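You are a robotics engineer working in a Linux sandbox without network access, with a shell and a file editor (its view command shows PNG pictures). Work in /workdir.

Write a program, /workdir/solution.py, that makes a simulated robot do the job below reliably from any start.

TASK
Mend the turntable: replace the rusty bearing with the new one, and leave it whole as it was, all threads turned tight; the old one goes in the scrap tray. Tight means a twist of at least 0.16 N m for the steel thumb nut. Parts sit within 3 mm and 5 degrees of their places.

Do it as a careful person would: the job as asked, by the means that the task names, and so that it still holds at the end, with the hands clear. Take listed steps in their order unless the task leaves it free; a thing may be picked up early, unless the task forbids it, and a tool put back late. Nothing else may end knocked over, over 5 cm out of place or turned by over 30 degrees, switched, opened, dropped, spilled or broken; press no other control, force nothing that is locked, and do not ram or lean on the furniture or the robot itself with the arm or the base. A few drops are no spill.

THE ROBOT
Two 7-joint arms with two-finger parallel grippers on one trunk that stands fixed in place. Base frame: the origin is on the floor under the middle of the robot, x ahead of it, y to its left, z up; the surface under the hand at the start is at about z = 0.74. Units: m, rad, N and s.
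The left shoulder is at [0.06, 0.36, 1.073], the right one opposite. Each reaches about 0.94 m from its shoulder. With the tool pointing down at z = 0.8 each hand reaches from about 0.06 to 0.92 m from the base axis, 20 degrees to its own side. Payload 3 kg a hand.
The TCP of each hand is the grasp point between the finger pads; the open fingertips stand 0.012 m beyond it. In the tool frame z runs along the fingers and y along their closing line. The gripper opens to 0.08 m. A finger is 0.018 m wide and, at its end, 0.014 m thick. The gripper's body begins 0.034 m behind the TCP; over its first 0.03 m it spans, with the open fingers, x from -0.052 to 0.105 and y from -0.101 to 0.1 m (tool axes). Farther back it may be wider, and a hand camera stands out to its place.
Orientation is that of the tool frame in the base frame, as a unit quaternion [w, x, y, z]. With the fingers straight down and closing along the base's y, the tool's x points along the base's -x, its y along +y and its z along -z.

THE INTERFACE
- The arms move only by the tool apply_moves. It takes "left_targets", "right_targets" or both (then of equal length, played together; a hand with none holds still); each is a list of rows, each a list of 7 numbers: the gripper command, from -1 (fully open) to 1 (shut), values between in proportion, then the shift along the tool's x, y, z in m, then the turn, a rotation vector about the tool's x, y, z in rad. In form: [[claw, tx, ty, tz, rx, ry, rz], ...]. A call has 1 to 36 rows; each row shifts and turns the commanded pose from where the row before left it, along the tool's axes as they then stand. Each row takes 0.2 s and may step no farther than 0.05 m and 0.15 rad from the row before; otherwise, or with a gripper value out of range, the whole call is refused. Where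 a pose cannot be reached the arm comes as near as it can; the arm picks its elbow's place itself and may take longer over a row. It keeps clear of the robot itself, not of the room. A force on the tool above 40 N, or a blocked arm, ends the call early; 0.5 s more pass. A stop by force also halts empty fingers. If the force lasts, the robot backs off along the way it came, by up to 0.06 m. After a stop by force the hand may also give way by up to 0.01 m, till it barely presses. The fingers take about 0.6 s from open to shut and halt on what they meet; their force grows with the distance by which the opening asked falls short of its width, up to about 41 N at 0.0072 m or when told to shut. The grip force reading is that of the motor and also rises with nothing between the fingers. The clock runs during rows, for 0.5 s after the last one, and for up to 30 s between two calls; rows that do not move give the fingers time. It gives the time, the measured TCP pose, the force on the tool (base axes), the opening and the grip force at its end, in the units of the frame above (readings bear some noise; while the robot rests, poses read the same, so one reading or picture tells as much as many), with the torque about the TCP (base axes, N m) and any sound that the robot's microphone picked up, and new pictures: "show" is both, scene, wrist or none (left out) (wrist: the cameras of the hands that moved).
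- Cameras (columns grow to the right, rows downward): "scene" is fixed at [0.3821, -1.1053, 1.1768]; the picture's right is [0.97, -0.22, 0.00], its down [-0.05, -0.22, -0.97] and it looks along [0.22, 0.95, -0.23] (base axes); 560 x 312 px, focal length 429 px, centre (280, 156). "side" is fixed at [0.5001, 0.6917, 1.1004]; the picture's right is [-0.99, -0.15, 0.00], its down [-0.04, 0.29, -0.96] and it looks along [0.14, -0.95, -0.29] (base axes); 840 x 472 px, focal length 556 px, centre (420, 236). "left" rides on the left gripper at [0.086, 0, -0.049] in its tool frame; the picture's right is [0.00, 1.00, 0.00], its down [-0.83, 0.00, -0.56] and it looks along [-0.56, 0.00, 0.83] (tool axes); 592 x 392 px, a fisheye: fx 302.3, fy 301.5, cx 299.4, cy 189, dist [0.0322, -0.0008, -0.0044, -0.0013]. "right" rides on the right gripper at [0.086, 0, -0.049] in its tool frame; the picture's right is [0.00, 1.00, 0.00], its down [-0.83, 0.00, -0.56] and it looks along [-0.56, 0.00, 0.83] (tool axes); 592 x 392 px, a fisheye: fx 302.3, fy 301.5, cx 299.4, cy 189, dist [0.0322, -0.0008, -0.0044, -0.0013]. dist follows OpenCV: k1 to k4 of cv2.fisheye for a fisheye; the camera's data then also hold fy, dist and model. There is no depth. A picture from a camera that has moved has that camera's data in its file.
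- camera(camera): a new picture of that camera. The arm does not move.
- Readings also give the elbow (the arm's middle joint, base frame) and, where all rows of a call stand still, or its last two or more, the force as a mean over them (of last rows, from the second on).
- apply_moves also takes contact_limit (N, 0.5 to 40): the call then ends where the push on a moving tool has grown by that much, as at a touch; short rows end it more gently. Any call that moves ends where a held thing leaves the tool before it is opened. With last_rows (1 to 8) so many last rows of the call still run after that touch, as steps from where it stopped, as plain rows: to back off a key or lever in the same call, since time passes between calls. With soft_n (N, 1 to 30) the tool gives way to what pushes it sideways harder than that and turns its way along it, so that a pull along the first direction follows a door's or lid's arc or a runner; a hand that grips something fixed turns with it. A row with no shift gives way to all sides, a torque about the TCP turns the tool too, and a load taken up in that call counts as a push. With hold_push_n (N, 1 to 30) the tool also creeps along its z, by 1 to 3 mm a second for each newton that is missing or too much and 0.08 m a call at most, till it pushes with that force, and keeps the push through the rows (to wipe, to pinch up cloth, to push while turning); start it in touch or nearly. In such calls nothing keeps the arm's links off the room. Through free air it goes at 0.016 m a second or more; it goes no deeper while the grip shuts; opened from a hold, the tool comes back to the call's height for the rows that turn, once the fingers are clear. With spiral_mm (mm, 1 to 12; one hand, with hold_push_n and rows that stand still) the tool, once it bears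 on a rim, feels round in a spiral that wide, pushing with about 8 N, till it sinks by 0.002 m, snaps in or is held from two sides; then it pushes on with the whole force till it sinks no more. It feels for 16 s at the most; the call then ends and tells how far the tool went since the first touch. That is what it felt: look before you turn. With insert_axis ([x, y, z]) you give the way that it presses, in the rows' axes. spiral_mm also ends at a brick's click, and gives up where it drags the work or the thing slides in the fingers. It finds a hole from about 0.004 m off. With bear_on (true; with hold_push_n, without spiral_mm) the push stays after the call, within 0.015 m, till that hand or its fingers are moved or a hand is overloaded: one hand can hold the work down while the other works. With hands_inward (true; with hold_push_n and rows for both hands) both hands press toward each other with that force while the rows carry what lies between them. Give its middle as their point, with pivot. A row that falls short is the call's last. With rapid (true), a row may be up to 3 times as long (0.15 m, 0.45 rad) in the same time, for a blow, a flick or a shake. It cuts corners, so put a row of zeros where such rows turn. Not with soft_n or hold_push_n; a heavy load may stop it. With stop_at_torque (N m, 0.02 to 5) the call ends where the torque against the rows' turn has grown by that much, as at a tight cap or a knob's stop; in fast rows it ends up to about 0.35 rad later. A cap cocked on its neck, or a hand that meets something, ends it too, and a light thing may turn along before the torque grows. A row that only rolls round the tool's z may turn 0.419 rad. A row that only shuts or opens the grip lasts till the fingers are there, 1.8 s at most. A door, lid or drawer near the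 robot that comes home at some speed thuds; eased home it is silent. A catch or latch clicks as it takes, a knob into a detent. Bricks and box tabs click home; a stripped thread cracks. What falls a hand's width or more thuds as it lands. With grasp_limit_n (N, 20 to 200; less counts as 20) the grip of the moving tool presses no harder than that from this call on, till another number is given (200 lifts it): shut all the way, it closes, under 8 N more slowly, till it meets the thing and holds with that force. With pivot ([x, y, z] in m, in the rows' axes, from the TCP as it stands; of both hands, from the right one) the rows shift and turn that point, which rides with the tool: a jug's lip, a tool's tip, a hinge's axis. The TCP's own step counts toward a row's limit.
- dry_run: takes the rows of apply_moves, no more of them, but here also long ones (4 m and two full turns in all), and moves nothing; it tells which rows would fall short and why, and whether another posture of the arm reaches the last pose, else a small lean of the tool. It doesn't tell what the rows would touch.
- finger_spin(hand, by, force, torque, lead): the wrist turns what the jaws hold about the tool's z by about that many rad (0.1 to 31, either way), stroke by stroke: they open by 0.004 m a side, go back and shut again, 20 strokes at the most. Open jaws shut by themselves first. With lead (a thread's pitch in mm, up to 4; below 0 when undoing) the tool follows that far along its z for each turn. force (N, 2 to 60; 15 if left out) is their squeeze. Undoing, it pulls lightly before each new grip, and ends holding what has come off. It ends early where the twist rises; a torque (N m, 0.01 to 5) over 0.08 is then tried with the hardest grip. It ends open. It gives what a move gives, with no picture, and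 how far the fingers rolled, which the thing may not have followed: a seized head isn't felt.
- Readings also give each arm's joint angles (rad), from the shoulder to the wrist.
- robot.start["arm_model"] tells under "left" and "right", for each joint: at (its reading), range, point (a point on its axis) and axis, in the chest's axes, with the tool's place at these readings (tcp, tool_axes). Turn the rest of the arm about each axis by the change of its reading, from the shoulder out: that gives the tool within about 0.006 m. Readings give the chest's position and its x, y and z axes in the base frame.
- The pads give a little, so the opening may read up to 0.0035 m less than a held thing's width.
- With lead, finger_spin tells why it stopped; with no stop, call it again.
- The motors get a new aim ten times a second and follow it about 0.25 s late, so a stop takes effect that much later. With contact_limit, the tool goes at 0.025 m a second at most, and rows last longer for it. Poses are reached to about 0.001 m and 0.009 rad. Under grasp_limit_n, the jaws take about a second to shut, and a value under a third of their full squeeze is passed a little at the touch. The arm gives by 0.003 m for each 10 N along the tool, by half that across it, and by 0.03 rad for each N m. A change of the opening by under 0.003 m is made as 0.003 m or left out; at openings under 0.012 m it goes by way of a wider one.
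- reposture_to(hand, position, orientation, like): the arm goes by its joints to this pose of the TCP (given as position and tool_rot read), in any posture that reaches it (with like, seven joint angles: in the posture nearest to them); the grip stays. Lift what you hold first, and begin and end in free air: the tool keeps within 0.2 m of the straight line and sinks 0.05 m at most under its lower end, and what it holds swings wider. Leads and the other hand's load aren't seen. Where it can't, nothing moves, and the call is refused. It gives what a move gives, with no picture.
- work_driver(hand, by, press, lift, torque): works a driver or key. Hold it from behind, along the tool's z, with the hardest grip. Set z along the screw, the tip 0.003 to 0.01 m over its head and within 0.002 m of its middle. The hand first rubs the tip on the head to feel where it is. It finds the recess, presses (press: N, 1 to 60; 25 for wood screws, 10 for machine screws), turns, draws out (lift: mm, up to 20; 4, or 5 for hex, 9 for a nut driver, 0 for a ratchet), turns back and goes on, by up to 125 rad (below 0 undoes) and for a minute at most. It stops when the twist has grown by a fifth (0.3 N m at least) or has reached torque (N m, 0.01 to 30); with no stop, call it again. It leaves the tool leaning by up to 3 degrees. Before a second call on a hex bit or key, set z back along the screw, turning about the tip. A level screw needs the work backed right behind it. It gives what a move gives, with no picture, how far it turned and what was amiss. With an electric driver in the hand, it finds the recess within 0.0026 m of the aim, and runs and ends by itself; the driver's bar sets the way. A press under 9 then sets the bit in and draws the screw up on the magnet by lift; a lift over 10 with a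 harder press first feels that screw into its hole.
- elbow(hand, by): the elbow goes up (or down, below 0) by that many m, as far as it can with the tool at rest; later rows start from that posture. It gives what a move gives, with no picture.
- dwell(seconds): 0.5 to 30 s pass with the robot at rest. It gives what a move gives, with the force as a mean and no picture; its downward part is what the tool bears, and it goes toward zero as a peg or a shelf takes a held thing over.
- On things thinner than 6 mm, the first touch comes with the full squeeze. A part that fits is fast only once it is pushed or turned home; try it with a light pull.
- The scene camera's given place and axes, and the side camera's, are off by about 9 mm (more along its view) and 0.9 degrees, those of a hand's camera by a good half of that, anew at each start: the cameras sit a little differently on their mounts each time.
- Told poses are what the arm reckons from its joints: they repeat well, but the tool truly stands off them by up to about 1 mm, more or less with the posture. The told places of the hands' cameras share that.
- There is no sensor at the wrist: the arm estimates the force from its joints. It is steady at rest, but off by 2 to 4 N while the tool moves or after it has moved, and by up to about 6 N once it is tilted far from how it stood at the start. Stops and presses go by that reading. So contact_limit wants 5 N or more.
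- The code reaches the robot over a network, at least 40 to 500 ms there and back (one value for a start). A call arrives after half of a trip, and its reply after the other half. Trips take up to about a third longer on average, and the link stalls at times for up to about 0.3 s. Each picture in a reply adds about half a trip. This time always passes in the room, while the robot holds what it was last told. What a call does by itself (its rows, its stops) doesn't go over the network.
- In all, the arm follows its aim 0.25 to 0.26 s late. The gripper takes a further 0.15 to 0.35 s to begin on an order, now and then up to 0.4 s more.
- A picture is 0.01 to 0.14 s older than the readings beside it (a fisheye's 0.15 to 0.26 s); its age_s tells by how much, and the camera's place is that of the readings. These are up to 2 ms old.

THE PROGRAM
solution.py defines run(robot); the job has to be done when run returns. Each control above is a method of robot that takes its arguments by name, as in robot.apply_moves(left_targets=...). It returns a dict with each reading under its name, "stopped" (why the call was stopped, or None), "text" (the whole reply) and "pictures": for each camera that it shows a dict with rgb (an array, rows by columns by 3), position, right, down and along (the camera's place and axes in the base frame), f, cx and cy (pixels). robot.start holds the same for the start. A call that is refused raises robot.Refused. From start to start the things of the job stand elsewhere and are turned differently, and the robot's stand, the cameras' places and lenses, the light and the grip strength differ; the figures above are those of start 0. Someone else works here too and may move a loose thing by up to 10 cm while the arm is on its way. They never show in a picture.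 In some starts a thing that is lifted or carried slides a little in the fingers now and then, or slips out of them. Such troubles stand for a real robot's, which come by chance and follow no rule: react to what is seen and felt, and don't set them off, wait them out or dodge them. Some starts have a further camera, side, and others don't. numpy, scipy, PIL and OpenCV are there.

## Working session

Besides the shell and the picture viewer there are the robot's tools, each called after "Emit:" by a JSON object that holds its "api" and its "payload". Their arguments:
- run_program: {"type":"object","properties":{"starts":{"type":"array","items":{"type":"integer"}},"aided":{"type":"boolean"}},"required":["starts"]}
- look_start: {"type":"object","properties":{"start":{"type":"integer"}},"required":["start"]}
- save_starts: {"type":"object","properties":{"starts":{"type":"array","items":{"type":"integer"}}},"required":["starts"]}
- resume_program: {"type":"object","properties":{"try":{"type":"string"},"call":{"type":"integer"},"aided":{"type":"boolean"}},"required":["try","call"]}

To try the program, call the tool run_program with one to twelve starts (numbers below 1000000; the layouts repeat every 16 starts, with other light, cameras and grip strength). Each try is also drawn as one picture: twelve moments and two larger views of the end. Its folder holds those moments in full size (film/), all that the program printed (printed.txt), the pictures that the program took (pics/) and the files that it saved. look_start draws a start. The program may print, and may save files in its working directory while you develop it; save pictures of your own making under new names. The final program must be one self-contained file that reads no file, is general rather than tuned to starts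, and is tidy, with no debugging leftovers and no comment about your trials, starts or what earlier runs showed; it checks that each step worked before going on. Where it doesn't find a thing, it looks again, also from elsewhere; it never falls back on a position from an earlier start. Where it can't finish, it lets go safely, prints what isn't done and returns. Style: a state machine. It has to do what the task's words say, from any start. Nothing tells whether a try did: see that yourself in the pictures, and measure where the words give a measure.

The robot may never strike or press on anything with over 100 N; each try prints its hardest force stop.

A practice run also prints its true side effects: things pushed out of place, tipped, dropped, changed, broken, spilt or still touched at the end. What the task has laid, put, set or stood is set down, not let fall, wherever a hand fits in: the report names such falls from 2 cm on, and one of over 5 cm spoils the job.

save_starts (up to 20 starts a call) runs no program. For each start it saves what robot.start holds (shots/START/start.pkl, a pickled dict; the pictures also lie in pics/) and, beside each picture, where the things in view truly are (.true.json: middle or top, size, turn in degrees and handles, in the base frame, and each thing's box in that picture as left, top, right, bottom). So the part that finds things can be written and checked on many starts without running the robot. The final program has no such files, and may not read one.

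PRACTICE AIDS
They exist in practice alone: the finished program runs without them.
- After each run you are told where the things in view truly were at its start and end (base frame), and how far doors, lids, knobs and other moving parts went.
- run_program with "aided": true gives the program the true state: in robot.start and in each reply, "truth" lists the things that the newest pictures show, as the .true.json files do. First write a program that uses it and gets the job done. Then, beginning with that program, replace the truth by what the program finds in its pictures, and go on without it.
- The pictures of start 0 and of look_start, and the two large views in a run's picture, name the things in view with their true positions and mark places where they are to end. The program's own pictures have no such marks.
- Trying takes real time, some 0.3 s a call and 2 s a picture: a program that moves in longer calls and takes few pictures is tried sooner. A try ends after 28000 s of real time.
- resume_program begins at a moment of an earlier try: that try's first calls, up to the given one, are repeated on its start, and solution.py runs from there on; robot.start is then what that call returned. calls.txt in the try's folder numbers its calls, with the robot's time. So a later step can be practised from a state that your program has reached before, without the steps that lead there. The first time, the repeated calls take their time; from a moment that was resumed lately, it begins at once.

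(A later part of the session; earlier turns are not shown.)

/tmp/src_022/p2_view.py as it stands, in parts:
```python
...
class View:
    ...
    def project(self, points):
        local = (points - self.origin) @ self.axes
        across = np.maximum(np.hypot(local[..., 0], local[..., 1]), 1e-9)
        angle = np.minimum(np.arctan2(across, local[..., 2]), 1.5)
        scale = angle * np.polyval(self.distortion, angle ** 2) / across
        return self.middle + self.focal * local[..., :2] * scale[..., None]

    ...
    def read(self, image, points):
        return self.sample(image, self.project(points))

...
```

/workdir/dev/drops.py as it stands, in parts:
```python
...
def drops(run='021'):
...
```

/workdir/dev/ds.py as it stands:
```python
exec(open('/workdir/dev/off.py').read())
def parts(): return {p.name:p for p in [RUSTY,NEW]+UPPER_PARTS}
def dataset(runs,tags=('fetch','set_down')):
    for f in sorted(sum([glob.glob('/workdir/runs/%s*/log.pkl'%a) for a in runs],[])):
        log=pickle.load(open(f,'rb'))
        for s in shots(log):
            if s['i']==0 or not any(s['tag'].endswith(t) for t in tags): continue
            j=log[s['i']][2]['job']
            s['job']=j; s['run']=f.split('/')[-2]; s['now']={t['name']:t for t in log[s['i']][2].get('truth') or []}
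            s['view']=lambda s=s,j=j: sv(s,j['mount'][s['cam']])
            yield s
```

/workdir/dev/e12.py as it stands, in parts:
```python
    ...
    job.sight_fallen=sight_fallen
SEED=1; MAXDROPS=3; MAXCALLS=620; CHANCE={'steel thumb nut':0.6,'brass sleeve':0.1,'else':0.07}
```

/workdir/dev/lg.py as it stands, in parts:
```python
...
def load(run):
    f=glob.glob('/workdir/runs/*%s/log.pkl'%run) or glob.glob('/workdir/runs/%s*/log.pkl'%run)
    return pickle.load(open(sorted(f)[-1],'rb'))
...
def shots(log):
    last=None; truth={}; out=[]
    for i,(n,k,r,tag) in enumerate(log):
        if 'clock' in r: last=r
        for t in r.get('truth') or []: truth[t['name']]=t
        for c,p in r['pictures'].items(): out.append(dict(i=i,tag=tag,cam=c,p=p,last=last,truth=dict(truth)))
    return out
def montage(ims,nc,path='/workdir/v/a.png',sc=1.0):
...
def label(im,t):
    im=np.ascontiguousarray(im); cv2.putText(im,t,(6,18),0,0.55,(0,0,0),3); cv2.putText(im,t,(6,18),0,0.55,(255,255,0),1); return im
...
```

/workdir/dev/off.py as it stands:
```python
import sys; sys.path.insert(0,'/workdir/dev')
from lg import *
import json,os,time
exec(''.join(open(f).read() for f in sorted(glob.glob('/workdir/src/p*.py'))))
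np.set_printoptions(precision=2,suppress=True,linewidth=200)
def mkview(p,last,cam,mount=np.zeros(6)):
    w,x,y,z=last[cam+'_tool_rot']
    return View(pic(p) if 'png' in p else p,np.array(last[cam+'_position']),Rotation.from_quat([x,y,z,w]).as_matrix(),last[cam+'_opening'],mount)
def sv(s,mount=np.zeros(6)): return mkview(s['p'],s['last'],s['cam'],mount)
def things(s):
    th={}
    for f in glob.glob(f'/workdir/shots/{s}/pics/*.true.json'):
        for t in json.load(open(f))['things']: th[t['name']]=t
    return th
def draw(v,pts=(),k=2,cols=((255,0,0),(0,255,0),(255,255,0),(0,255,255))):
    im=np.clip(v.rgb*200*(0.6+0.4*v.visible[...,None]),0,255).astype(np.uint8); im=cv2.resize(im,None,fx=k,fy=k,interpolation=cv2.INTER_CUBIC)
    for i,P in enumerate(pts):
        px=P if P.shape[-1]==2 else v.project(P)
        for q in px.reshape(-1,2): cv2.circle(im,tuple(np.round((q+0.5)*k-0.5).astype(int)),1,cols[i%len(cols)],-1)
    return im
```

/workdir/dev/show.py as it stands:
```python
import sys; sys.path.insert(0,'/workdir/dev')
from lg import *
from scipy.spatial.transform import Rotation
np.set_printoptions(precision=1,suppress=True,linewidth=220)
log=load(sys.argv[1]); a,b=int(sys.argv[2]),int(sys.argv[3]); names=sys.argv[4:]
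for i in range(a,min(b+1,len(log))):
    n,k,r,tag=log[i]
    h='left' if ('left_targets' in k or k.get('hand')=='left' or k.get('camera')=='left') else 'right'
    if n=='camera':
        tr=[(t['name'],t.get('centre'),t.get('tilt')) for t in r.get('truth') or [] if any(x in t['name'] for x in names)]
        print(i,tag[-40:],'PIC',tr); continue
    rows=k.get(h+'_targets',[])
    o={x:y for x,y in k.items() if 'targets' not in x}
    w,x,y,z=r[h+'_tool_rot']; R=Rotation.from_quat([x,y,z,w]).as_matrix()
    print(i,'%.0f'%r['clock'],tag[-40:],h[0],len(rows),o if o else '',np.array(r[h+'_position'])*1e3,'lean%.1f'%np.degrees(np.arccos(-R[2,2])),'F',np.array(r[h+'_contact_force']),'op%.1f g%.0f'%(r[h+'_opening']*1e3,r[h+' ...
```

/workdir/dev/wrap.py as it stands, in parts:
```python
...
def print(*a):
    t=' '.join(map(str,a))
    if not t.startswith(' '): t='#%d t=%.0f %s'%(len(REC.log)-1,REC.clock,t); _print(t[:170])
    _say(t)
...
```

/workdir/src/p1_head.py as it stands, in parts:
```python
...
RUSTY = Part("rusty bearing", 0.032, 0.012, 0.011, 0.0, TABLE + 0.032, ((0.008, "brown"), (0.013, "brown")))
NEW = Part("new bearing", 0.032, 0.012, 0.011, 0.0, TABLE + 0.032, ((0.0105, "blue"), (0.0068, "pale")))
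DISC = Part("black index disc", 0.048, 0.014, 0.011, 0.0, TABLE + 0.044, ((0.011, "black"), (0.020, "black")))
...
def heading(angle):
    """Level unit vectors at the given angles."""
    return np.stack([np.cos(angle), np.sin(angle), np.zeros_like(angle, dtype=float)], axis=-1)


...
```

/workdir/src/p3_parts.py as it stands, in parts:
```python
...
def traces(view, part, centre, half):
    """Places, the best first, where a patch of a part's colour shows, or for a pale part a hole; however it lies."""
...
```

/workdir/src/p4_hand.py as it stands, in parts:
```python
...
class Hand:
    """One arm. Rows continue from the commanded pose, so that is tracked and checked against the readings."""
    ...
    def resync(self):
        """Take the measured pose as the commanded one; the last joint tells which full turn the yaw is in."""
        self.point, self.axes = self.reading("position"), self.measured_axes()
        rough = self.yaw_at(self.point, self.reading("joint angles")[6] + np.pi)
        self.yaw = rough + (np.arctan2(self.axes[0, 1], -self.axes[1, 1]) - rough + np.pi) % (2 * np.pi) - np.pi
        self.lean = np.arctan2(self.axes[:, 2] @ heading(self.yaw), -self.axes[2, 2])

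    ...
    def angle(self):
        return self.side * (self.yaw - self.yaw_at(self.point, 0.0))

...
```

```bash
cd /workdir && cat > /tmp/x2.py <<'E'
import sys; sys.path.insert(0,'/workdir/dev')
from lg import *
log=load(sys.argv[1]); h=sys.argv[4] if len(sys.argv)>4 else 'left'
for i in range(int(sys.argv[2]),int(sys.argv[3])+1):
    n,k,r,tag=log[i]
    tr=[(t['name'][:6],t['centre'],t.get('tilt'),t.get('turn',t.get('yaw'))) for t in r.get('truth') or [] if 'nut' in t['name'] or 'base' in t['name']]
    if n=='camera': print(i,tag[-30:],tr); continue
    print(i,tag[-34:],np.round(np.array(r[h+'_position'])*1e3,1),'j7 %.2f'%r[h+'_joint angles'][6],'F',r[h+'_contact_force'],'T',r[h+'_ft_torque'],'op %.1f'%(r[h+'_opening']*1e3),(r['stopped'] or '')[30:70])
E
python3 /tmp/x2.py 023_start8 104 150; python3 - <<'E'
import sys; sys.path.insert(0,'/workdir/dev')
from lg import *
log=load('023_start8'); print([t for t in log[104][2]['truth'] if 'nut' in t['name']])
E
cat runs/023_start8/printed.txt | tail -5; ls runs/023_start8
```

```text
104 check_stack/tops_stack/hover [('turnta', [0.551, 0.101, 0.802], 0, -115.0), ('steel ', [0.551, 0.101, 0.854], 0, 149.0)]
105 nd_nut/hover/travel/move/play/play [550.7 100.1 896.3] j7 -0.83 F [1.9, -2.0, 1.1] T [0.1, 0.35, 0.19] op 47.2 
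106 unscrew/come_round_nut/hover [('turnta', [0.551, 0.101, 0.802], 0, -115.0), ('steel ', [0.551, 0.101, 0.854], 0, 149.0)]
107 crew/come_round_nut/move/play/play [550.1 101.7 895.7] j7 -1.72 F [-0.2, 0.0, -0.5] T [-0.09, 0.05, 0.1] op 42.1 
108 unscrew/come_round_nut [('turnta', [0.551, 0.101, 0.802], 0, -115.0), ('steel ', [0.551, 0.101, 0.854], 0, 149.0)]
109 crew/come_round_nut/move/play/play [550.8 101.  895.8] j7 1.18 F [-0.4, 0.4, -0.4] T [-0.09, -0.01, 0.05] op 42.1 
110 unscrew/come_round_nut [('turnta', [0.551, 0.101, 0.802], 0, -115.0), ('steel ', [0.551, 0.101, 0.854], 0, 149.0)]
111 crew/come_round_nut/move/play/play [550.3 100.5 895.8] j7 0.19 F [0.9, 1.5, -0.2] T [-0.19, 0.05, -0.08] op 42.1 
112 crew/come_round_nut/move/play/play [551.9 101.3 896.8] j7 0.19 F [0.3, 0.1, -0.4] T [0.01, -0.01, -0.04] op 42.1 
113 _to/feel_to/lift_to/move/play/play [551.9 101.7 854.2] j7 0.25 F [0.3, 0.4, -0.2] T [0.0, 0.07, 0.03] op 42.1 
114 w/turn_nut/grip_nut/move/play/play [551.8 101.4 854.3] j7 -2.80 F [0.6, 0.6, 0.6] T [-0.12, 0.16, 0.1] op 42.1 
115 ut/grip_nut/shut_on/grip/play/play [551.4 100.7 854.5] j7 -2.80 F [-0.1, -1.7, -1.1] T [-0.09, 0.14, 0.05] op 28.1 
116 unscrew/turn_nut/move/play/play [551.7 100.7 853.8] j7 1.41 F [-0.3, -2.5, -5.6] T [0.07, 0.02, -0.34] op 28.1 
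117 unscrew/turn_nut/grip/play/play [552.1 100.9 855. ] j7 1.41 F [0.8, -0.6, -1.2] T [0.03, 0.14, 0.17] op 41.8 
118 w/turn_nut/grip_nut/move/play/play [552.2 101.5 854.8] j7 -2.81 F [-0.1, 1.0, -1.6] T [-0.25, 0.05, 0.11] op 41.8 
119 ut/grip_nut/shut_on/grip/play/play [552.7 101.8 854.9] j7 -2.80 F [1.1, 1.2, -0.4] T [0.03, -0.02, 0.04] op 28.4 
120 unscrew/turn_nut/move/play/play [553.  102.  856.3] j7 1.41 F [1.8, 2.8, -1.8] T [-0.05, -0.04, 0.04] op 28.4 
121 unscrew/turn_nut/grip/play/play [552.4 101.  856.4] j7 1.42 F [-0.2, 1.2, -1.2] T [-0.08, 0.06, 0.03] op 42.5 
122 w/turn_nut/grip_nut/move/play/play [552.  101.2 856.8] j7 -2.81 F [-0.2, -0.1, -0.9] T [-0.02, 0.09, -0.01] op 42.5 
123 ut/grip_nut/shut_on/grip/play/play [552.5 102.3 856.8] j7 -2.80 F [1.7, 2.6, -1.1] T [-0.08, 0.21, -0.02] op 28.1 
124 unscrew/turn_nut/move/play/play [553.6 102.7 857. ] j7 1.42 F [4.4, 2.0, -0.8] T [0.07, -0.02, 0.09] op 28.1 
125 unscrew/turn_nut/grip/play/play [553.6 102.7 857. ] j7 1.43 F [-0.7, -0.3, -0.3] T [-0.03, -0.01, 0.1] op 41.8 
126 w/turn_nut/grip_nut/move/play/play [551.7 101.1 856.3] j7 -2.81 F [-0.4, 0.5, -0.2] T [-0.05, 0.03, 0.0] op 41.8 
127 ut/grip_nut/shut_on/grip/play/play [552.6 101.9 856.8] j7 -2.81 F [2.3, 2.8, 0.3] T [-0.08, 0.3, 0.08] op 28.1 
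128 unscrew/turn_nut/move/play/play [553.1 102.3 857.5] j7 1.41 F [5.3, 1.4, -0.1] T [0.0, 0.15, 0.01] op 28.1 
129 unscrew/turn_nut/grip/play/play [553.2 102.2 858. ] j7 1.41 F [-1.1, 0.5, -1.2] T [-0.12, -0.02, 0.03] op 41.8 
130 w/turn_nut/grip_nut/move/play/play [552.  101.1 857.5] j7 -2.83 F [0.1, 0.7, -1.5] T [-0.13, 0.06, 0.12] op 41.8 
131 ut/grip_nut/shut_on/grip/play/play [552.8 101.9 857.7] j7 -2.83 F [2.1, 2.8, -0.1] T [-0.03, 0.14, 0.01] op 28.1 
132 unscrew/turn_nut/move/play/play [552.9 101.9 858.7] j7 1.39 F [1.4, 1.5, -1.5] T [0.11, -0.02, 0.13] op 28.1 
133 unscrew/turn_nut/grip/play/play [551.8 100.8 859. ] j7 1.39 F [0.1, 0.0, -0.1] T [-0.01, 0.12, 0.1] op 42.1 
134 w/turn_nut/grip_nut/move/play/play [551.6 100.9 859.5] j7 -2.84 F [0.4, 0.2, -1.8] T [0.0, 0.07, 0.07] op 42.1 
135 ut/grip_nut/shut_on/grip/play/play [552.7 102.  859.1] j7 -2.84 F [0.7, 2.1, -1.9] T [-0.02, -0.04, -0.06] op 28.1 
136 unscrew/turn_nut/move/play/play [553.2 102.  859.3] j7 1.40 F [2.3, 3.6, -1.1] T [-0.05, 0.17, 0.02] op 28.1 
137 unscrew/turn_nut/grip/play/play [551.7 101.5 859.5] j7 1.40 F [0.2, 0.4, -2.5] T [-0.03, 0.14, 0.07] op 42.1 
138 w/turn_nut/grip_nut/move/play/play [551.9 100.9 858.6] j7 -2.84 F [0.3, -0.2, -1.6] T [0.02, 0.12, 0.13] op 42.1 
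139 ut/grip_nut/shut_on/grip/play/play [552.8 101.9 858.4] j7 -2.83 F [0.9, 2.4, -0.3] T [0.01, -0.09, 0.09] op 28.1 
140 unscrew/turn_nut/move/play/play [552.8 102.5 860. ] j7 1.40 F [5.6, 1.6, -1.0] T [-0.03, 0.2, 0.08] op 28.1 
141 unscrew/turn_nut/grip/play/play [552.9 102.4 859.9] j7 1.40 F [1.5, 0.0, -1.1] T [-0.04, 0.21, 0.11] op 42.1 
142 w/turn_nut/grip_nut/move/play/play [551.8 100.9 860.5] j7 -2.84 F [0.2, 0.2, -0.9] T [-0.12, 0.07, 0.04] op 42.1 
143 ut/grip_nut/shut_on/grip/play/play [552.7 102.3 860.2] j7 -2.84 F [1.7, 2.0, -0.6] T [-0.05, -0.02, 0.06] op 28.1 
144 unscrew/turn_nut/move/play/play [553.  102.4 861.3] j7 1.40 F [4.7, 3.5, -1.8] T [-0.15, 0.12, 0.14] op 28.1 
145 unscrew/turn_nut/grip/play/play [553.1 102.4 861.2] j7 1.40 F [-0.4, 0.9, -2.0] T [-0.14, 0.08, 0.11] op 42.1 
146 w/turn_nut/grip_nut/move/play/play [552.  101.  861.5] j7 -2.85 F [-0.8, 0.2, -0.7] T [-0.09, 0.06, -0.02] op 42.1 
147 ut/grip_nut/shut_on/grip/play/play [552.4 102.1 861.5] j7 -2.85 F [2.1, 2.5, -1.0] T [-0.05, 0.18, 0.0] op 28.1 
148 unscrew/turn_nut/move/play/play [553.1 102.5 861.6] j7 1.39 F [6.0, 2.5, -1.1] T [0.01, 0.02, 0.03] op 28.1 
149 unscrew/turn_nut/grip/play/play [553.2 102.4 861.6] j7 1.39 F [1.6, -0.5, -1.2] T [0.01, 0.15, 0.02] op 41.8 
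150 unscrew/leave_nut/move/play/play [551.6 101.1 861.1] j7 0.19 F [0.1, -0.1, -0.1] T [0.04, 0.04, 0.09] op 41.8 
[{'name': 'steel thumb nut', 'centre': [0.551, 0.101, 0.854], 'size': [0.029, 0.029, 0.014], 'yaw': 149.0, 'tilt': 0, 'foot_top_z': [0.847, 0.861]}]
#296 t=502 Setback in 'fit': induced drop of white platter at [0.52  0.09  0.892]
#299 t=505 Looking for the white platter.
#353 t=588 Setback in 'fetch': induced drop of blue collar at [0.602 0.001 0.892]
#354 t=589 Looking for the blue collar.
#474 t=779 The turntable is mended.
calls.txt
film
film.png
log.pkl
notes.txt
pics
printed.txt
solution.py
```

```bash
cd /workdir && python3 - <<'E'
import sys; sys.path.insert(0,'/workdir/dev')
from lg import *
for run,idx in (('023_start7',(101,117)),('023_start10',(278,280))):
    log=load(run)
    for i in idx:
        n,k,r,tag=log[i]; print(i,r['left_position'],r['left_joint angles'],r['left_elbow'],r['job']['point']['left']); print([x for x in r['text'].split('\n') if 'reach' in x])
E
python3 dev/show.py 023_start10 268 278 disc; cat > /tmp/z4.py <<'E'
exec(open('/workdir/dev/drops.py').read())
ims=[]; P=parts()
for run,i,name in (('023_start7',94,'steel thumb nut'),('023_start8',301,'white platter'),('023_start9',188,'new bearing'),('023_start1',148,'brass sleeve')):
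    log=load(run); s=[s for s in shots(log) if s['i']>=i-1][0]; v=sv(s,log[s['i']][2]['job']['mount'][s['cam']])
    c=np.array(s['last'][s['cam']+'_position']); T=traces(v,P[name],c+0.08*heading(np.arctan2(v.axes[1,0],v.axes[0,0])+np.pi/2),0.15)
    im=draw(v,[],1)
    for k,t in enumerate(T[:8]): cv2.putText(im,str(k),tuple(v.project(t).astype(int)),0,0.6,(255,0,255),2)
    ims.append(label(im,'%s %d'%(run,s['i'])))
montage(ims,2,sc=1.3)
E
python3 /tmp/z4.py
```

```text
101 [0.2271, 0.1429, 0.8921] [1.644, -0.382, -0.389, 3.033, -1.227, 1.018, -0.55] [0.0952, 0.405, 1.3952] [0.21795349 0.15492929 0.892     ]
["left hand out of reach, approached as far as the arm can: row 8 (row 8: the arm would meet the robot's body; short by 0.015 m and 0.017 rad)"]
117 [0.2274, 0.1426, 0.9069] [1.927, -0.536, -0.681, 3.032, -1.281, 1.204, -0.562] [0.1461, 0.441, 1.377] [0.22738 0.14284 1.08   ]
["left hand out of reach, approached as far as the arm can: row 1 (row 1: the arm would meet the robot's body; short by 0.011 m and 0.0 rad)"]
278 [0.3788, 0.1366, 0.8917] [-0.436, -1.723, 1.789, 2.66, 1.229, 1.066, -2.218] [-0.186, 0.1558, 1.0069] [0.41209259 0.09831517 0.892     ]
["left hand out of reach, approached as far as the arm can: row 5 (row 5: the arm would meet the robot's body; short by 0.02 m and 0.0 rad)"]
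280 [0.3787, 0.1366, 0.895] [-0.436, -1.721, 1.78, 2.662, 1.223, 1.066, -2.222] [-0.1871, 0.1561, 1.009] [0.37874 0.13672 1.08   ]
["left hand out of reach, approached as far as the arm can: row 1 (row 1: the arm would meet the robot's body; short by 0.024 m and 0.0 rad)"]
268 fetch PIC [('black index disc', [0.472, 0.167, 0.747], 0)]
269 506 fetch/move/play/play l 6  [472.5 166.5 793.8] lean45.1 F [ 0.8  1.8 -2.1] op66.2 g0 
270 fetch PIC [('black index disc', [0.433, 0.241, 0.747], 0)]
271 508 fetch/travel/lift_to/move/play/play l 4  [472.6 166.1 891.6] lean45.0 F [ 2.6  0.4 -0.7] op66.2 g0 
272 509 fetch/travel/move/play/play l 3  [471.9 167.2 892.3] lean45.1 F [ 2.2  0.2 -0.7] op66.2 g0 
273 fetch PIC [('black index disc', [0.433, 0.241, 0.747], 0)]
274 512 earch/look_down_on/travel/move/play/play l 6  [406.8 120.5 972.1] lean45.0 F [ 2.2  0.5 -0.5] op80.0 g0 
275 search/look_down_on PIC [('black index disc', [0.433, 0.241, 0.747], 0)]
276 517 allen/look_down_on/travel/move/play/play l 8  [291.4 229.3 892.6] lean45.2 F [ 3.7 -1.1  0.1] op80.0 g0 
277 h/sight_fallen/sight_fallen/look_down_on PIC [('black index disc', [0.433, 0.241, 0.747], 0)]
278 519 allen/look_down_on/travel/move/play/play l 8  [378.8 136.6 891.7] lean45.4 F [1.8 0.8 0.1] op80.0 g0 
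```

View /workdir/v/a.png

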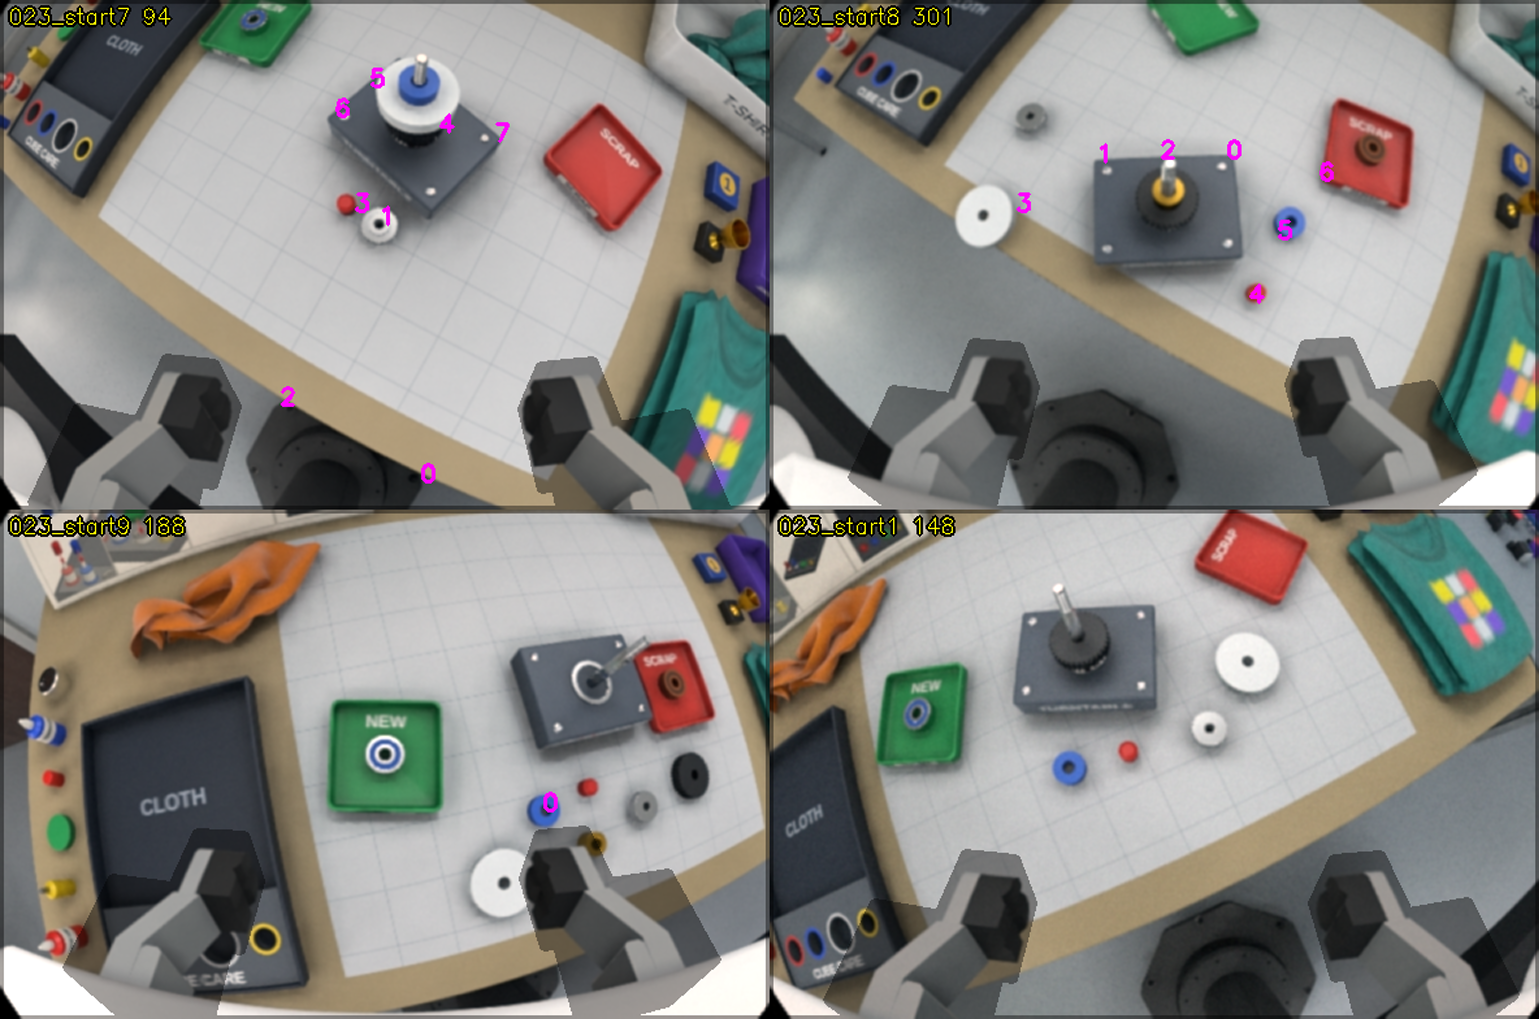

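```bash
cd /workdir && cat > /tmp/w2.py <<'E'
exec(open('/workdir/dev/off.py').read())
class R: pass
rows=[]
for f in sorted(glob.glob('/workdir/runs/02[023]*/log.pkl')):
    log=pickle.load(open(f,'rb')); r=R(); r.start=log[0][2]; H={n:Hand(r,n) for n in('left','right')}
    for i,(n,k,e,tag) in enumerate(log):
        if n!='apply_moves' or 'regroup' in tag: continue
        h='left' if 'left_targets' in k else 'right'; H[h].reply=e; H[h].resync()
        fl=H[h].point-0.21*H[h].axes[:,2]-H[h].shoulder
        j=np.array(e[h+'_joint angles'])*[H[h].side,1,H[h].side,1,H[h].side,1,H[h].side]
        rows.append((np.linalg.norm(fl),f.split('/')[-2],i,tag[:28],H[h].point.round(2),round(H[h].angle(),2),round(H[h].lean,2),j,e[h+'_elbow'][2]))
rows.sort(key=lambda r:r[0]); last=None
for r in rows[:400]:
    if r[0]<0.37 and 'withdraw' not in r[3] and (r[1],round(r[0],2))!=last: print('%.3f'%r[0],*r[1:]); last=(r[1],round(r[0],2))
print('lowest elbows'); rows.sort(key=lambda r:r[-1]); seen=set()
for r in rows[:300]:
    if r[1] not in seen: print('%.3f'%r[0],*r[1:]); seen.add(r[1])
E
python3 /tmp/w2.py | cut -c1-170; python3 - <<'E'
import sys; sys.path.insert(0,'/workdir/dev')
from lg import *
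log=load('023_start10')
for i in (240,250,260,266,269,272,274,276,278): print(i,log[i][3][:30],log[i][2].get('left_joint angles'),log[i][2].get('left_elbow'))
E
```

```text
0.264 023_start10 276 search/sight_fallen/sight_fa [0.29 0.23 0.89] 1.25 0.79 [ 0.09 -1.71  1.95  3.03  1.3   1.22 -2.12] 0.9979
0.266 023_start7 128 give_up/back_off/grip/play/p [0.23 0.14 0.91] 1.23 0.79 [ 1.93 -0.54 -0.68  3.03 -1.28  1.21 -0.56] 1.377
0.284 022_start0 60 search/sight_fallen/sight_fa [ 0.32 -0.21  0.89] 1.22 0.79 [-0.76 -0.29 -0.07  2.99  1.17  0.85  0.61] 1.3989
0.286 023_start8 322 search/sight_fallen/sight_fa [0.33 0.23 0.89] 1.23 0.78 [ 0.84 -0.29 -0.07  2.98 -1.19  0.89 -0.6 ] 1.3991
0.291 020_start103 139 park/travel/move/play [0.45 0.24 0.89] 0.55 0.79 [-0.07 -0.1   0.38  2.76 -2.09  0.42 -0.56] 1.3948
0.303 022_start3 169 search/sight_fallen/sight_fa [0.31 0.16 0.89] 1.21 0.79 [ 0.56 -0.26  0.42  2.93 -1.15  0.77 -0.65] 1.398
0.310 023_start8 335 fetch/lift_to/move/play/play [0.47 0.25 0.89] 0.55 0.78 [ 0.62 -0.05 -0.33  2.72 -2.05  0.46 -0.63] 1.3929
0.312 023_start9 100 search/sight_fallen/sight_fa [ 0.28 -0.12  0.89] 1.21 0.78 [-0.66 -0.23 -0.45  2.91  1.15  0.76  0.66] 1.398
0.312 020_start103 143 park/set_down/lift_to/move/p [0.45 0.24 0.81] 0.55 0.79 [-0.08  0.22  0.42  2.7  -2.31  0.66 -0.34] 1.365
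0.319 020_start103 179 fetch/move/play [0.45 0.24 0.79] 0.55 0.79 [-0.03  0.28  0.38  2.68 -2.33  0.69 -0.31] 1.3561
0.324 023_start7 109 search/sight_fallen/sight_fa [0.23 0.06 0.89] 1.19 0.79 [ 0.6  -0.22  0.73  2.87 -1.15  0.7  -0.68] 1.395
0.326 020_start103 181 fetch/move/play [0.45 0.24 0.78] 0.55 0.79 [-0.02  0.33  0.37  2.66 -2.35  0.73 -0.29] 1.3471
0.327 023_start7 95 search/sight_fallen/sight_fa [0.23 0.06 0.89] 1.2 0.79 [ 0.47 -0.25  0.87  2.86 -1.1   0.68 -0.7 ] 1.392
0.327 020_start106 186 fetch/lift_to/move/play [0.49 0.28 0.89] 0.55 0.78 [ 0.23 -0.01 -0.02  2.66 -2.05  0.44 -0.63] 1.389
0.327 020_start103 140 park/set_down/lift_to/move/p [0.45 0.24 0.77] 0.54 0.79 [-0.07  0.36  0.41  2.66 -2.37  0.76 -0.29] 1.3419
0.327 020_start106 141 park/travel/move/play [0.49 0.28 0.89] 0.55 0.78 [ 0.21 -0.01 -0.01  2.66 -2.05  0.43 -0.63] 1.3891
0.328 020_start105 111 take_off/hover/travel/lift_t [ 0.44 -0.13  0.89] 0.55 0.78 [-0.37 -0.   -0.19  2.65  2.04  0.44  0.63] 1.3891
0.334 020_start103 141 park/set_down/lift_to/move/p [0.45 0.24 0.76] 0.55 0.79 [-0.06  0.41  0.41  2.64 -2.39  0.79 -0.27] 1.333
0.335 023_start8 330 fetch/move/play/play [0.47 0.25 0.79] 0.55 0.78 [ 0.65  0.3  -0.28  2.6  -2.32  0.54 -0.19] 1.3521
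0.336 020_start103 182 fetch/close_on/feel_to/lift_ [0.45 0.24 0.76] 0.55 0.79 [-0.05  0.41  0.4   2.64 -2.38  0.79 -0.28] 1.332
0.338 023_start10 272 fetch/travel/move/play/play [0.47 0.17 0.89] 0.55 0.79 [ 0.14  0.02  0.32  2.62 -2.03  0.45 -0.65] 1.3871
0.340 020_start103 200 fetch/travel/move/play [0.38 0.14 0.89] 1.05 0.79 [ 0.17 -0.12  0.65  2.78 -1.37  0.68 -0.68] 1.395
0.340 023_start8 332 fetch/move/play/play [0.47 0.25 0.78] 0.55 0.78 [ 0.64  0.35 -0.26  2.58 -2.35  0.56 -0.14] 1.3431
0.341 023_start10 271 fetch/travel/lift_to/move/pl [0.47 0.17 0.89] 0.55 0.79 [ 0.14  0.03  0.32  2.62 -2.03  0.45 -0.65] 1.387
0.341 023_start9 242 search/sight_fallen/sight_fa [ 0.3  -0.08  0.89] 1.19 0.79 [-0.84 -0.12 -0.27  2.8   1.24  0.8   0.65] 1.3959
0.341 020_start103 207 fetch/lift_to/move/play [0.38 0.13 0.89] 1.05 0.79 [ 0.17 -0.12  0.65  2.78 -1.37  0.68 -0.68] 1.3941
0.346 020_start106 145 park/set_down/lift_to/move/p [0.49 0.27 0.81] 0.55 0.78 [ 0.22  0.26  0.03  2.58 -2.27  0.56 -0.34] 1.3568
0.347 020_start105 109 park/set_down/lift_to/move/p [ 0.44 -0.13  0.81] 0.55 0.79 [-0.38  0.27 -0.21  2.58  2.27  0.6   0.37] 1.3559
0.349 023_start8 334 fetch/close_on/shut_on/grip/ [0.47 0.25 0.76] 0.56 0.78 [ 0.63  0.41 -0.24  2.56 -2.38  0.58 -0.08] 1.33
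0.352 020_start106 181 fetch/move/play [0.5  0.28 0.79] 0.56 0.78 [ 0.24  0.31  0.01  2.56 -2.29  0.58 -0.29] 1.348
0.352 022_start3 35 search/sight_fallen/sight_fa [0.37 0.14 0.89] 1.19 0.79 [ 0.34 -0.1   0.51  2.77 -1.23  0.79 -0.66] 1.3949
0.354 020_start97 186 fetch/travel/move/play [ 0.5  -0.18  0.89] 0.55 0.78 [-0.5   0.06  0.1   2.58  2.01  0.43  0.67] 1.3839
0.354 020_start106 121 take_off/hover/travel/lift_t [0.46 0.19 0.89] 0.8 0.79 [ 0.35  0.    0.14  2.66 -1.7   0.59 -0.69] 1.389
0.355 020_start97 193 fetch/lift_to/move/play [ 0.5  -0.18  0.89] 0.55 0.78 [-0.48  0.06  0.08  2.57  2.01  0.43  0.67] 1.383
0.355 020_start106 218 fetch/lift_to/move/play [0.46 0.19 0.89] 0.8 0.79 [ 0.37  0.    0.13  2.66 -1.7   0.59 -0.7 ] 1.389
0.355 020_start97 144 park/travel/move/play [ 0.5  -0.18  0.89] 0.56 0.78 [-0.4   0.06 -0.01  2.58  2.    0.44  0.68] 1.384
0.357 020_start106 183 fetch/move/play [0.5  0.28 0.78] 0.55 0.78 [ 0.24  0.36  0.02  2.54 -2.32  0.61 -0.25] 1.3392
0.358 023_start10 233 park/set_down/lift_to/move/p [0.47 0.17 0.81] 0.55 0.79 [ 0.12  0.3   0.36  2.56 -2.25  0.64 -0.43] 1.351
0.359 020_start106 142 park/set_down/lift_to/move/p [0.49 0.27 0.77] 0.55 0.78 [ 0.23  0.38  0.04  2.54 -2.33  0.62 -0.25] 1.3359
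0.360 022_start3 143 search/sight_fallen/sight_fa [0.32 0.07 0.89] 1.18 0.78 [ 0.63 -0.07  0.44  2.74 -1.25  0.79 -0.66] 1.393
0.360 020_start105 106 park/set_down/lift_to/move/p [ 0.44 -0.13  0.77] 0.55 0.79 [-0.39  0.38 -0.21  2.55  2.33  0.67  0.3 ] 1.3358
0.360 022_start3 166 search/look_down_on/travel/l [0.45 0.14 0.89] 0.8 0.79 [ 0.38  0.01  0.22  2.65 -1.7   0.59 -0.71] 1.388
0.360 020_start103 104 park/set_down/lift_to/move/p [0.48 0.17 0.81] 0.55 0.79 [-0.02  0.32  0.47  2.56 -2.24  0.65 -0.47] 1.3498
0.361 022_start3 161 park/set_down/travel/move/pl [0.45 0.14 0.89] 0.8 0.79 [ 0.39  0.02  0.22  2.65 -1.69  0.6  -0.7 ] 1.388
0.362 020_start102 115 park/travel/move/play [0.5  0.17 0.89] 0.55 0.79 [ 0.36  0.08  0.05  2.55 -2.02  0.43 -0.67] 1.3811
0.362 023_start10 269 fetch/move/play/play [0.47 0.17 0.79] 0.55 0.79 [ 0.15  0.35  0.33  2.54 -2.28  0.65 -0.4 ] 1.3441
0.363 022_start5 211 search/sight_fallen/sight_fa [ 0.32 -0.06  0.89] 1.18 0.78 [-0.43 -0.07 -0.66  2.73  1.24  0.78  0.67] 1.3931
0.363 020_start103 202 fetch/move/play [0.37 0.13 0.79] 1.05 0.79 [ 0.19  0.32  0.61  2.66 -1.74  0.91 -0.34] 1.3511
0.363 020_start102 121 take_off/hover/travel/lift_t [0.5  0.17 0.89] 0.55 0.78 [ 0.35  0.08  0.06  2.55 -2.01  0.43 -0.68] 1.381
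0.363 022_start3 228 fetch/travel/move/play/play [0.45 0.14 0.89] 0.81 0.79 [ 0.37  0.02  0.23  2.64 -1.68  0.6  -0.71] 1.3871
0.364 022_start5 38 search/sight_fallen/sight_fa [ 0.41 -0.19  0.89] 1.18 0.79 [-0.51 -0.05 -0.17  2.72  1.27  0.81  0.66] 1.3929
0.365 020_start106 185 fetch/close_on/grip/play [0.5  0.28 0.76] 0.55 0.78 [ 0.24  0.43  0.03  2.52 -2.36  0.64 -0.21] 1.327
0.366 020_start103 234 fetch/move/play [0.48 0.17 0.79] 0.54 0.78 [-0.01  0.37  0.46  2.54 -2.28  0.68 -0.44] 1.341
0.366 020_start106 143 park/set_down/lift_to/move/p [0.5  0.28 0.76] 0.55 0.78 [ 0.22  0.43  0.05  2.52 -2.36  0.65 -0.22] 1.3271
0.366 020_start105 107 park/set_down/lift_to/move/p [ 0.44 -0.13  0.76] 0.55 0.79 [-0.39  0.43 -0.21  2.53  2.35  0.69  0.28] 1.326
0.366 022_start1 321 search/sight_fallen/sight_fa [ 0.34 -0.08  0.89] 1.18 0.78 [-0.45 -0.06 -0.56  2.72  1.25  0.79  0.67] 1.3929
0.366 020_start105 108 park/set_down/grip/play [ 0.44 -0.13  0.76] 0.55 0.79 [-0.39  0.43 -0.21  2.53  2.35  0.69  0.28] 1.326
0.367 020_start99 102 park/travel/move/play [0.52 0.2  0.89] 0.55 0.78 [ 0.19  0.09  0.16  2.54 -2.    0.44 -0.7 ] 1.38
0.369 023_start10 230 park/set_down/move/play/play [0.47 0.17 0.78] 0.55 0.79 [ 0.12  0.41  0.36  2.53 -2.31  0.7  -0.38] 1.3332
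0.369 020_start103 204 fetch/move/play [0.38 0.13 0.78] 1.05 0.79 [ 0.2   0.38  0.59  2.64 -1.78  0.94 -0.3 ] 1.34
lowest elbows
0.264 023_start10 276 search/sight_fallen/sight_fa [0.29 0.23 0.89] 1.25 0.79 [ 0.09 -1.71  1.95  3.03  1.3   1.22 -2.12] 0.9979
0.762 020_start110 205 fetch/close_on/feel_to/lift_ [0.77 0.14 0.76] 5.73 0.78 [-0.56  1.38 -0.08  0.82 -0.92  0.43 -1.78] 1.0539
0.787 023_start6 196 scrap/set_down/let_go/grip/p [ 0.71 -0.1   0.76] 1.3 0.78 [ 0.69  1.31  0.13  0.85 -1.05  1.12 -1.18] 1.075
0.785 020_start102 159 scrap/set_down/grip/play [ 0.71 -0.09  0.76] 1.3 0.78 [ 0.69  1.3   0.13  0.87 -1.05  1.11 -1.18] 1.0801
0.783 022_start4 157 park/set_down/lift_to/move/p [ 0.66 -0.05  0.77] 1.8 0.79 [ 0.71  1.23  0.12  0.93 -0.83  1.44 -0.85] 1.1009
0.773 020_start109 120 park/set_down/lift_to/move/p [0.72 0.06 0.76] 1.3 0.79 [-0.72  1.23  0.01  1.01  0.95  1.03  1.14] 1.1021
0.756 022_start0 242 fetch/close_on/ease_to/feel_ [0.63 0.21 0.76] 5.24 0.79 [-0.67  1.19 -0.02  1.09 -1.05  0.82 -1.25] 1.1148
0.742 022_start1 254 fetch/close_on/ease_to/feel_ [0.66 0.16 0.76] 5.23 0.79 [-0.29  1.19 -0.49  1.24 -0.55  0.61 -1.38] 1.1221
0.734 020_start111 158 scrap/set_down/lift_to/move/ [ 0.7  -0.14  0.76] 0.8 0.79 [ 0.65  1.16  0.1   1.16 -1.3   0.65 -1.31] 1.1239
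0.744 020_start97 174 fetch/close_on/grip/play [0.66 0.16 0.76] 5.23 0.78 [-0.41  1.16 -0.31  1.21 -0.78  0.68 -1.29] 1.1291
0.701 022_start5 253 fetch/close_on/grip/play/pla [0.68 0.15 0.76] 0.55 0.78 [-0.52  1.13 -0.26  1.26  1.61  0.51  1.33] 1.137
0.781 023_start1 151 search/sight_fallen/sight_fa [0.39 0.39 0.89] 1.22 0.78 [-1.13  1.12 -0.33  0.92  1.18  1.22  1.31] 1.141
0.724 023_start8 234 scrap/set_down/let_go/grip/p [ 0.71 -0.04  0.76] 1.05 0.79 [ 0.41  1.11  0.37  1.29 -1.47  0.96 -1.07] 1.1451
0.749 020_start108 205 fetch/close_on/grip/play [ 0.61 -0.04  0.76] 1.79 0.79 [ 0.63  1.1   0.26  1.22 -0.96  1.39 -0.71] 1.1451
0.724 020_start104 159 scrap/set_down/grip/play [ 0.71 -0.04  0.76] 1.05 0.78 [ 0.49  1.08  0.24  1.3  -1.36  0.9  -1.09] 1.15
0.704 020_start107 159 scrap/set_down/grip/play [ 0.68 -0.11  0.76] 0.8 0.78 [ 0.56  1.06  0.19  1.34 -1.47  0.68 -1.18] 1.1562
0.693 022_start2 177 scrap/set_down/lift_to/move/ [ 0.67 -0.11  0.76] 0.8 0.78 [ 0.53  1.04  0.24  1.4  -1.54  0.69 -1.13] 1.165
240 take_off/close_on/shut_on/grip [0.274, 0.665, 0.311, 1.991, -1.548, 0.867, -0.738] [0.2999, 0.2661, 1.2728]
250 fetch/travel/lift_to/move/play [0.288, 0.508, 0.442, 2.014, -1.765, 0.539, -1.1] [0.26, 0.264, 1.3129]
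260 fit/hover None None
266 check_stack/tops_stack/hover None None
269 fetch/move/play/play [0.154, 0.347, 0.33, 2.543, -2.279, 0.654, -0.396] [0.2348, 0.306, 1.3441]
272 fetch/travel/move/play/play [0.138, 0.023, 0.318, 2.625, -2.033, 0.445, -0.649] [0.1411, 0.323, 1.3871]
274 search/look_down_on/travel/mov [0.346, -0.229, 0.489, 2.658, -0.977, 0.848, -0.963] [0.0468, 0.324, 1.397]
276 search/sight_fallen/sight_fall [0.093, -1.714, 1.948, 3.033, 1.302, 1.22, -2.124] [-0.2538, 0.3121, 0.9979]
278 search/sight_fallen/sight_fall [-0.436, -1.723, 1.789, 2.66, 1.229, 1.066, -2.218] [-0.186, 0.1558, 1.0069]
```

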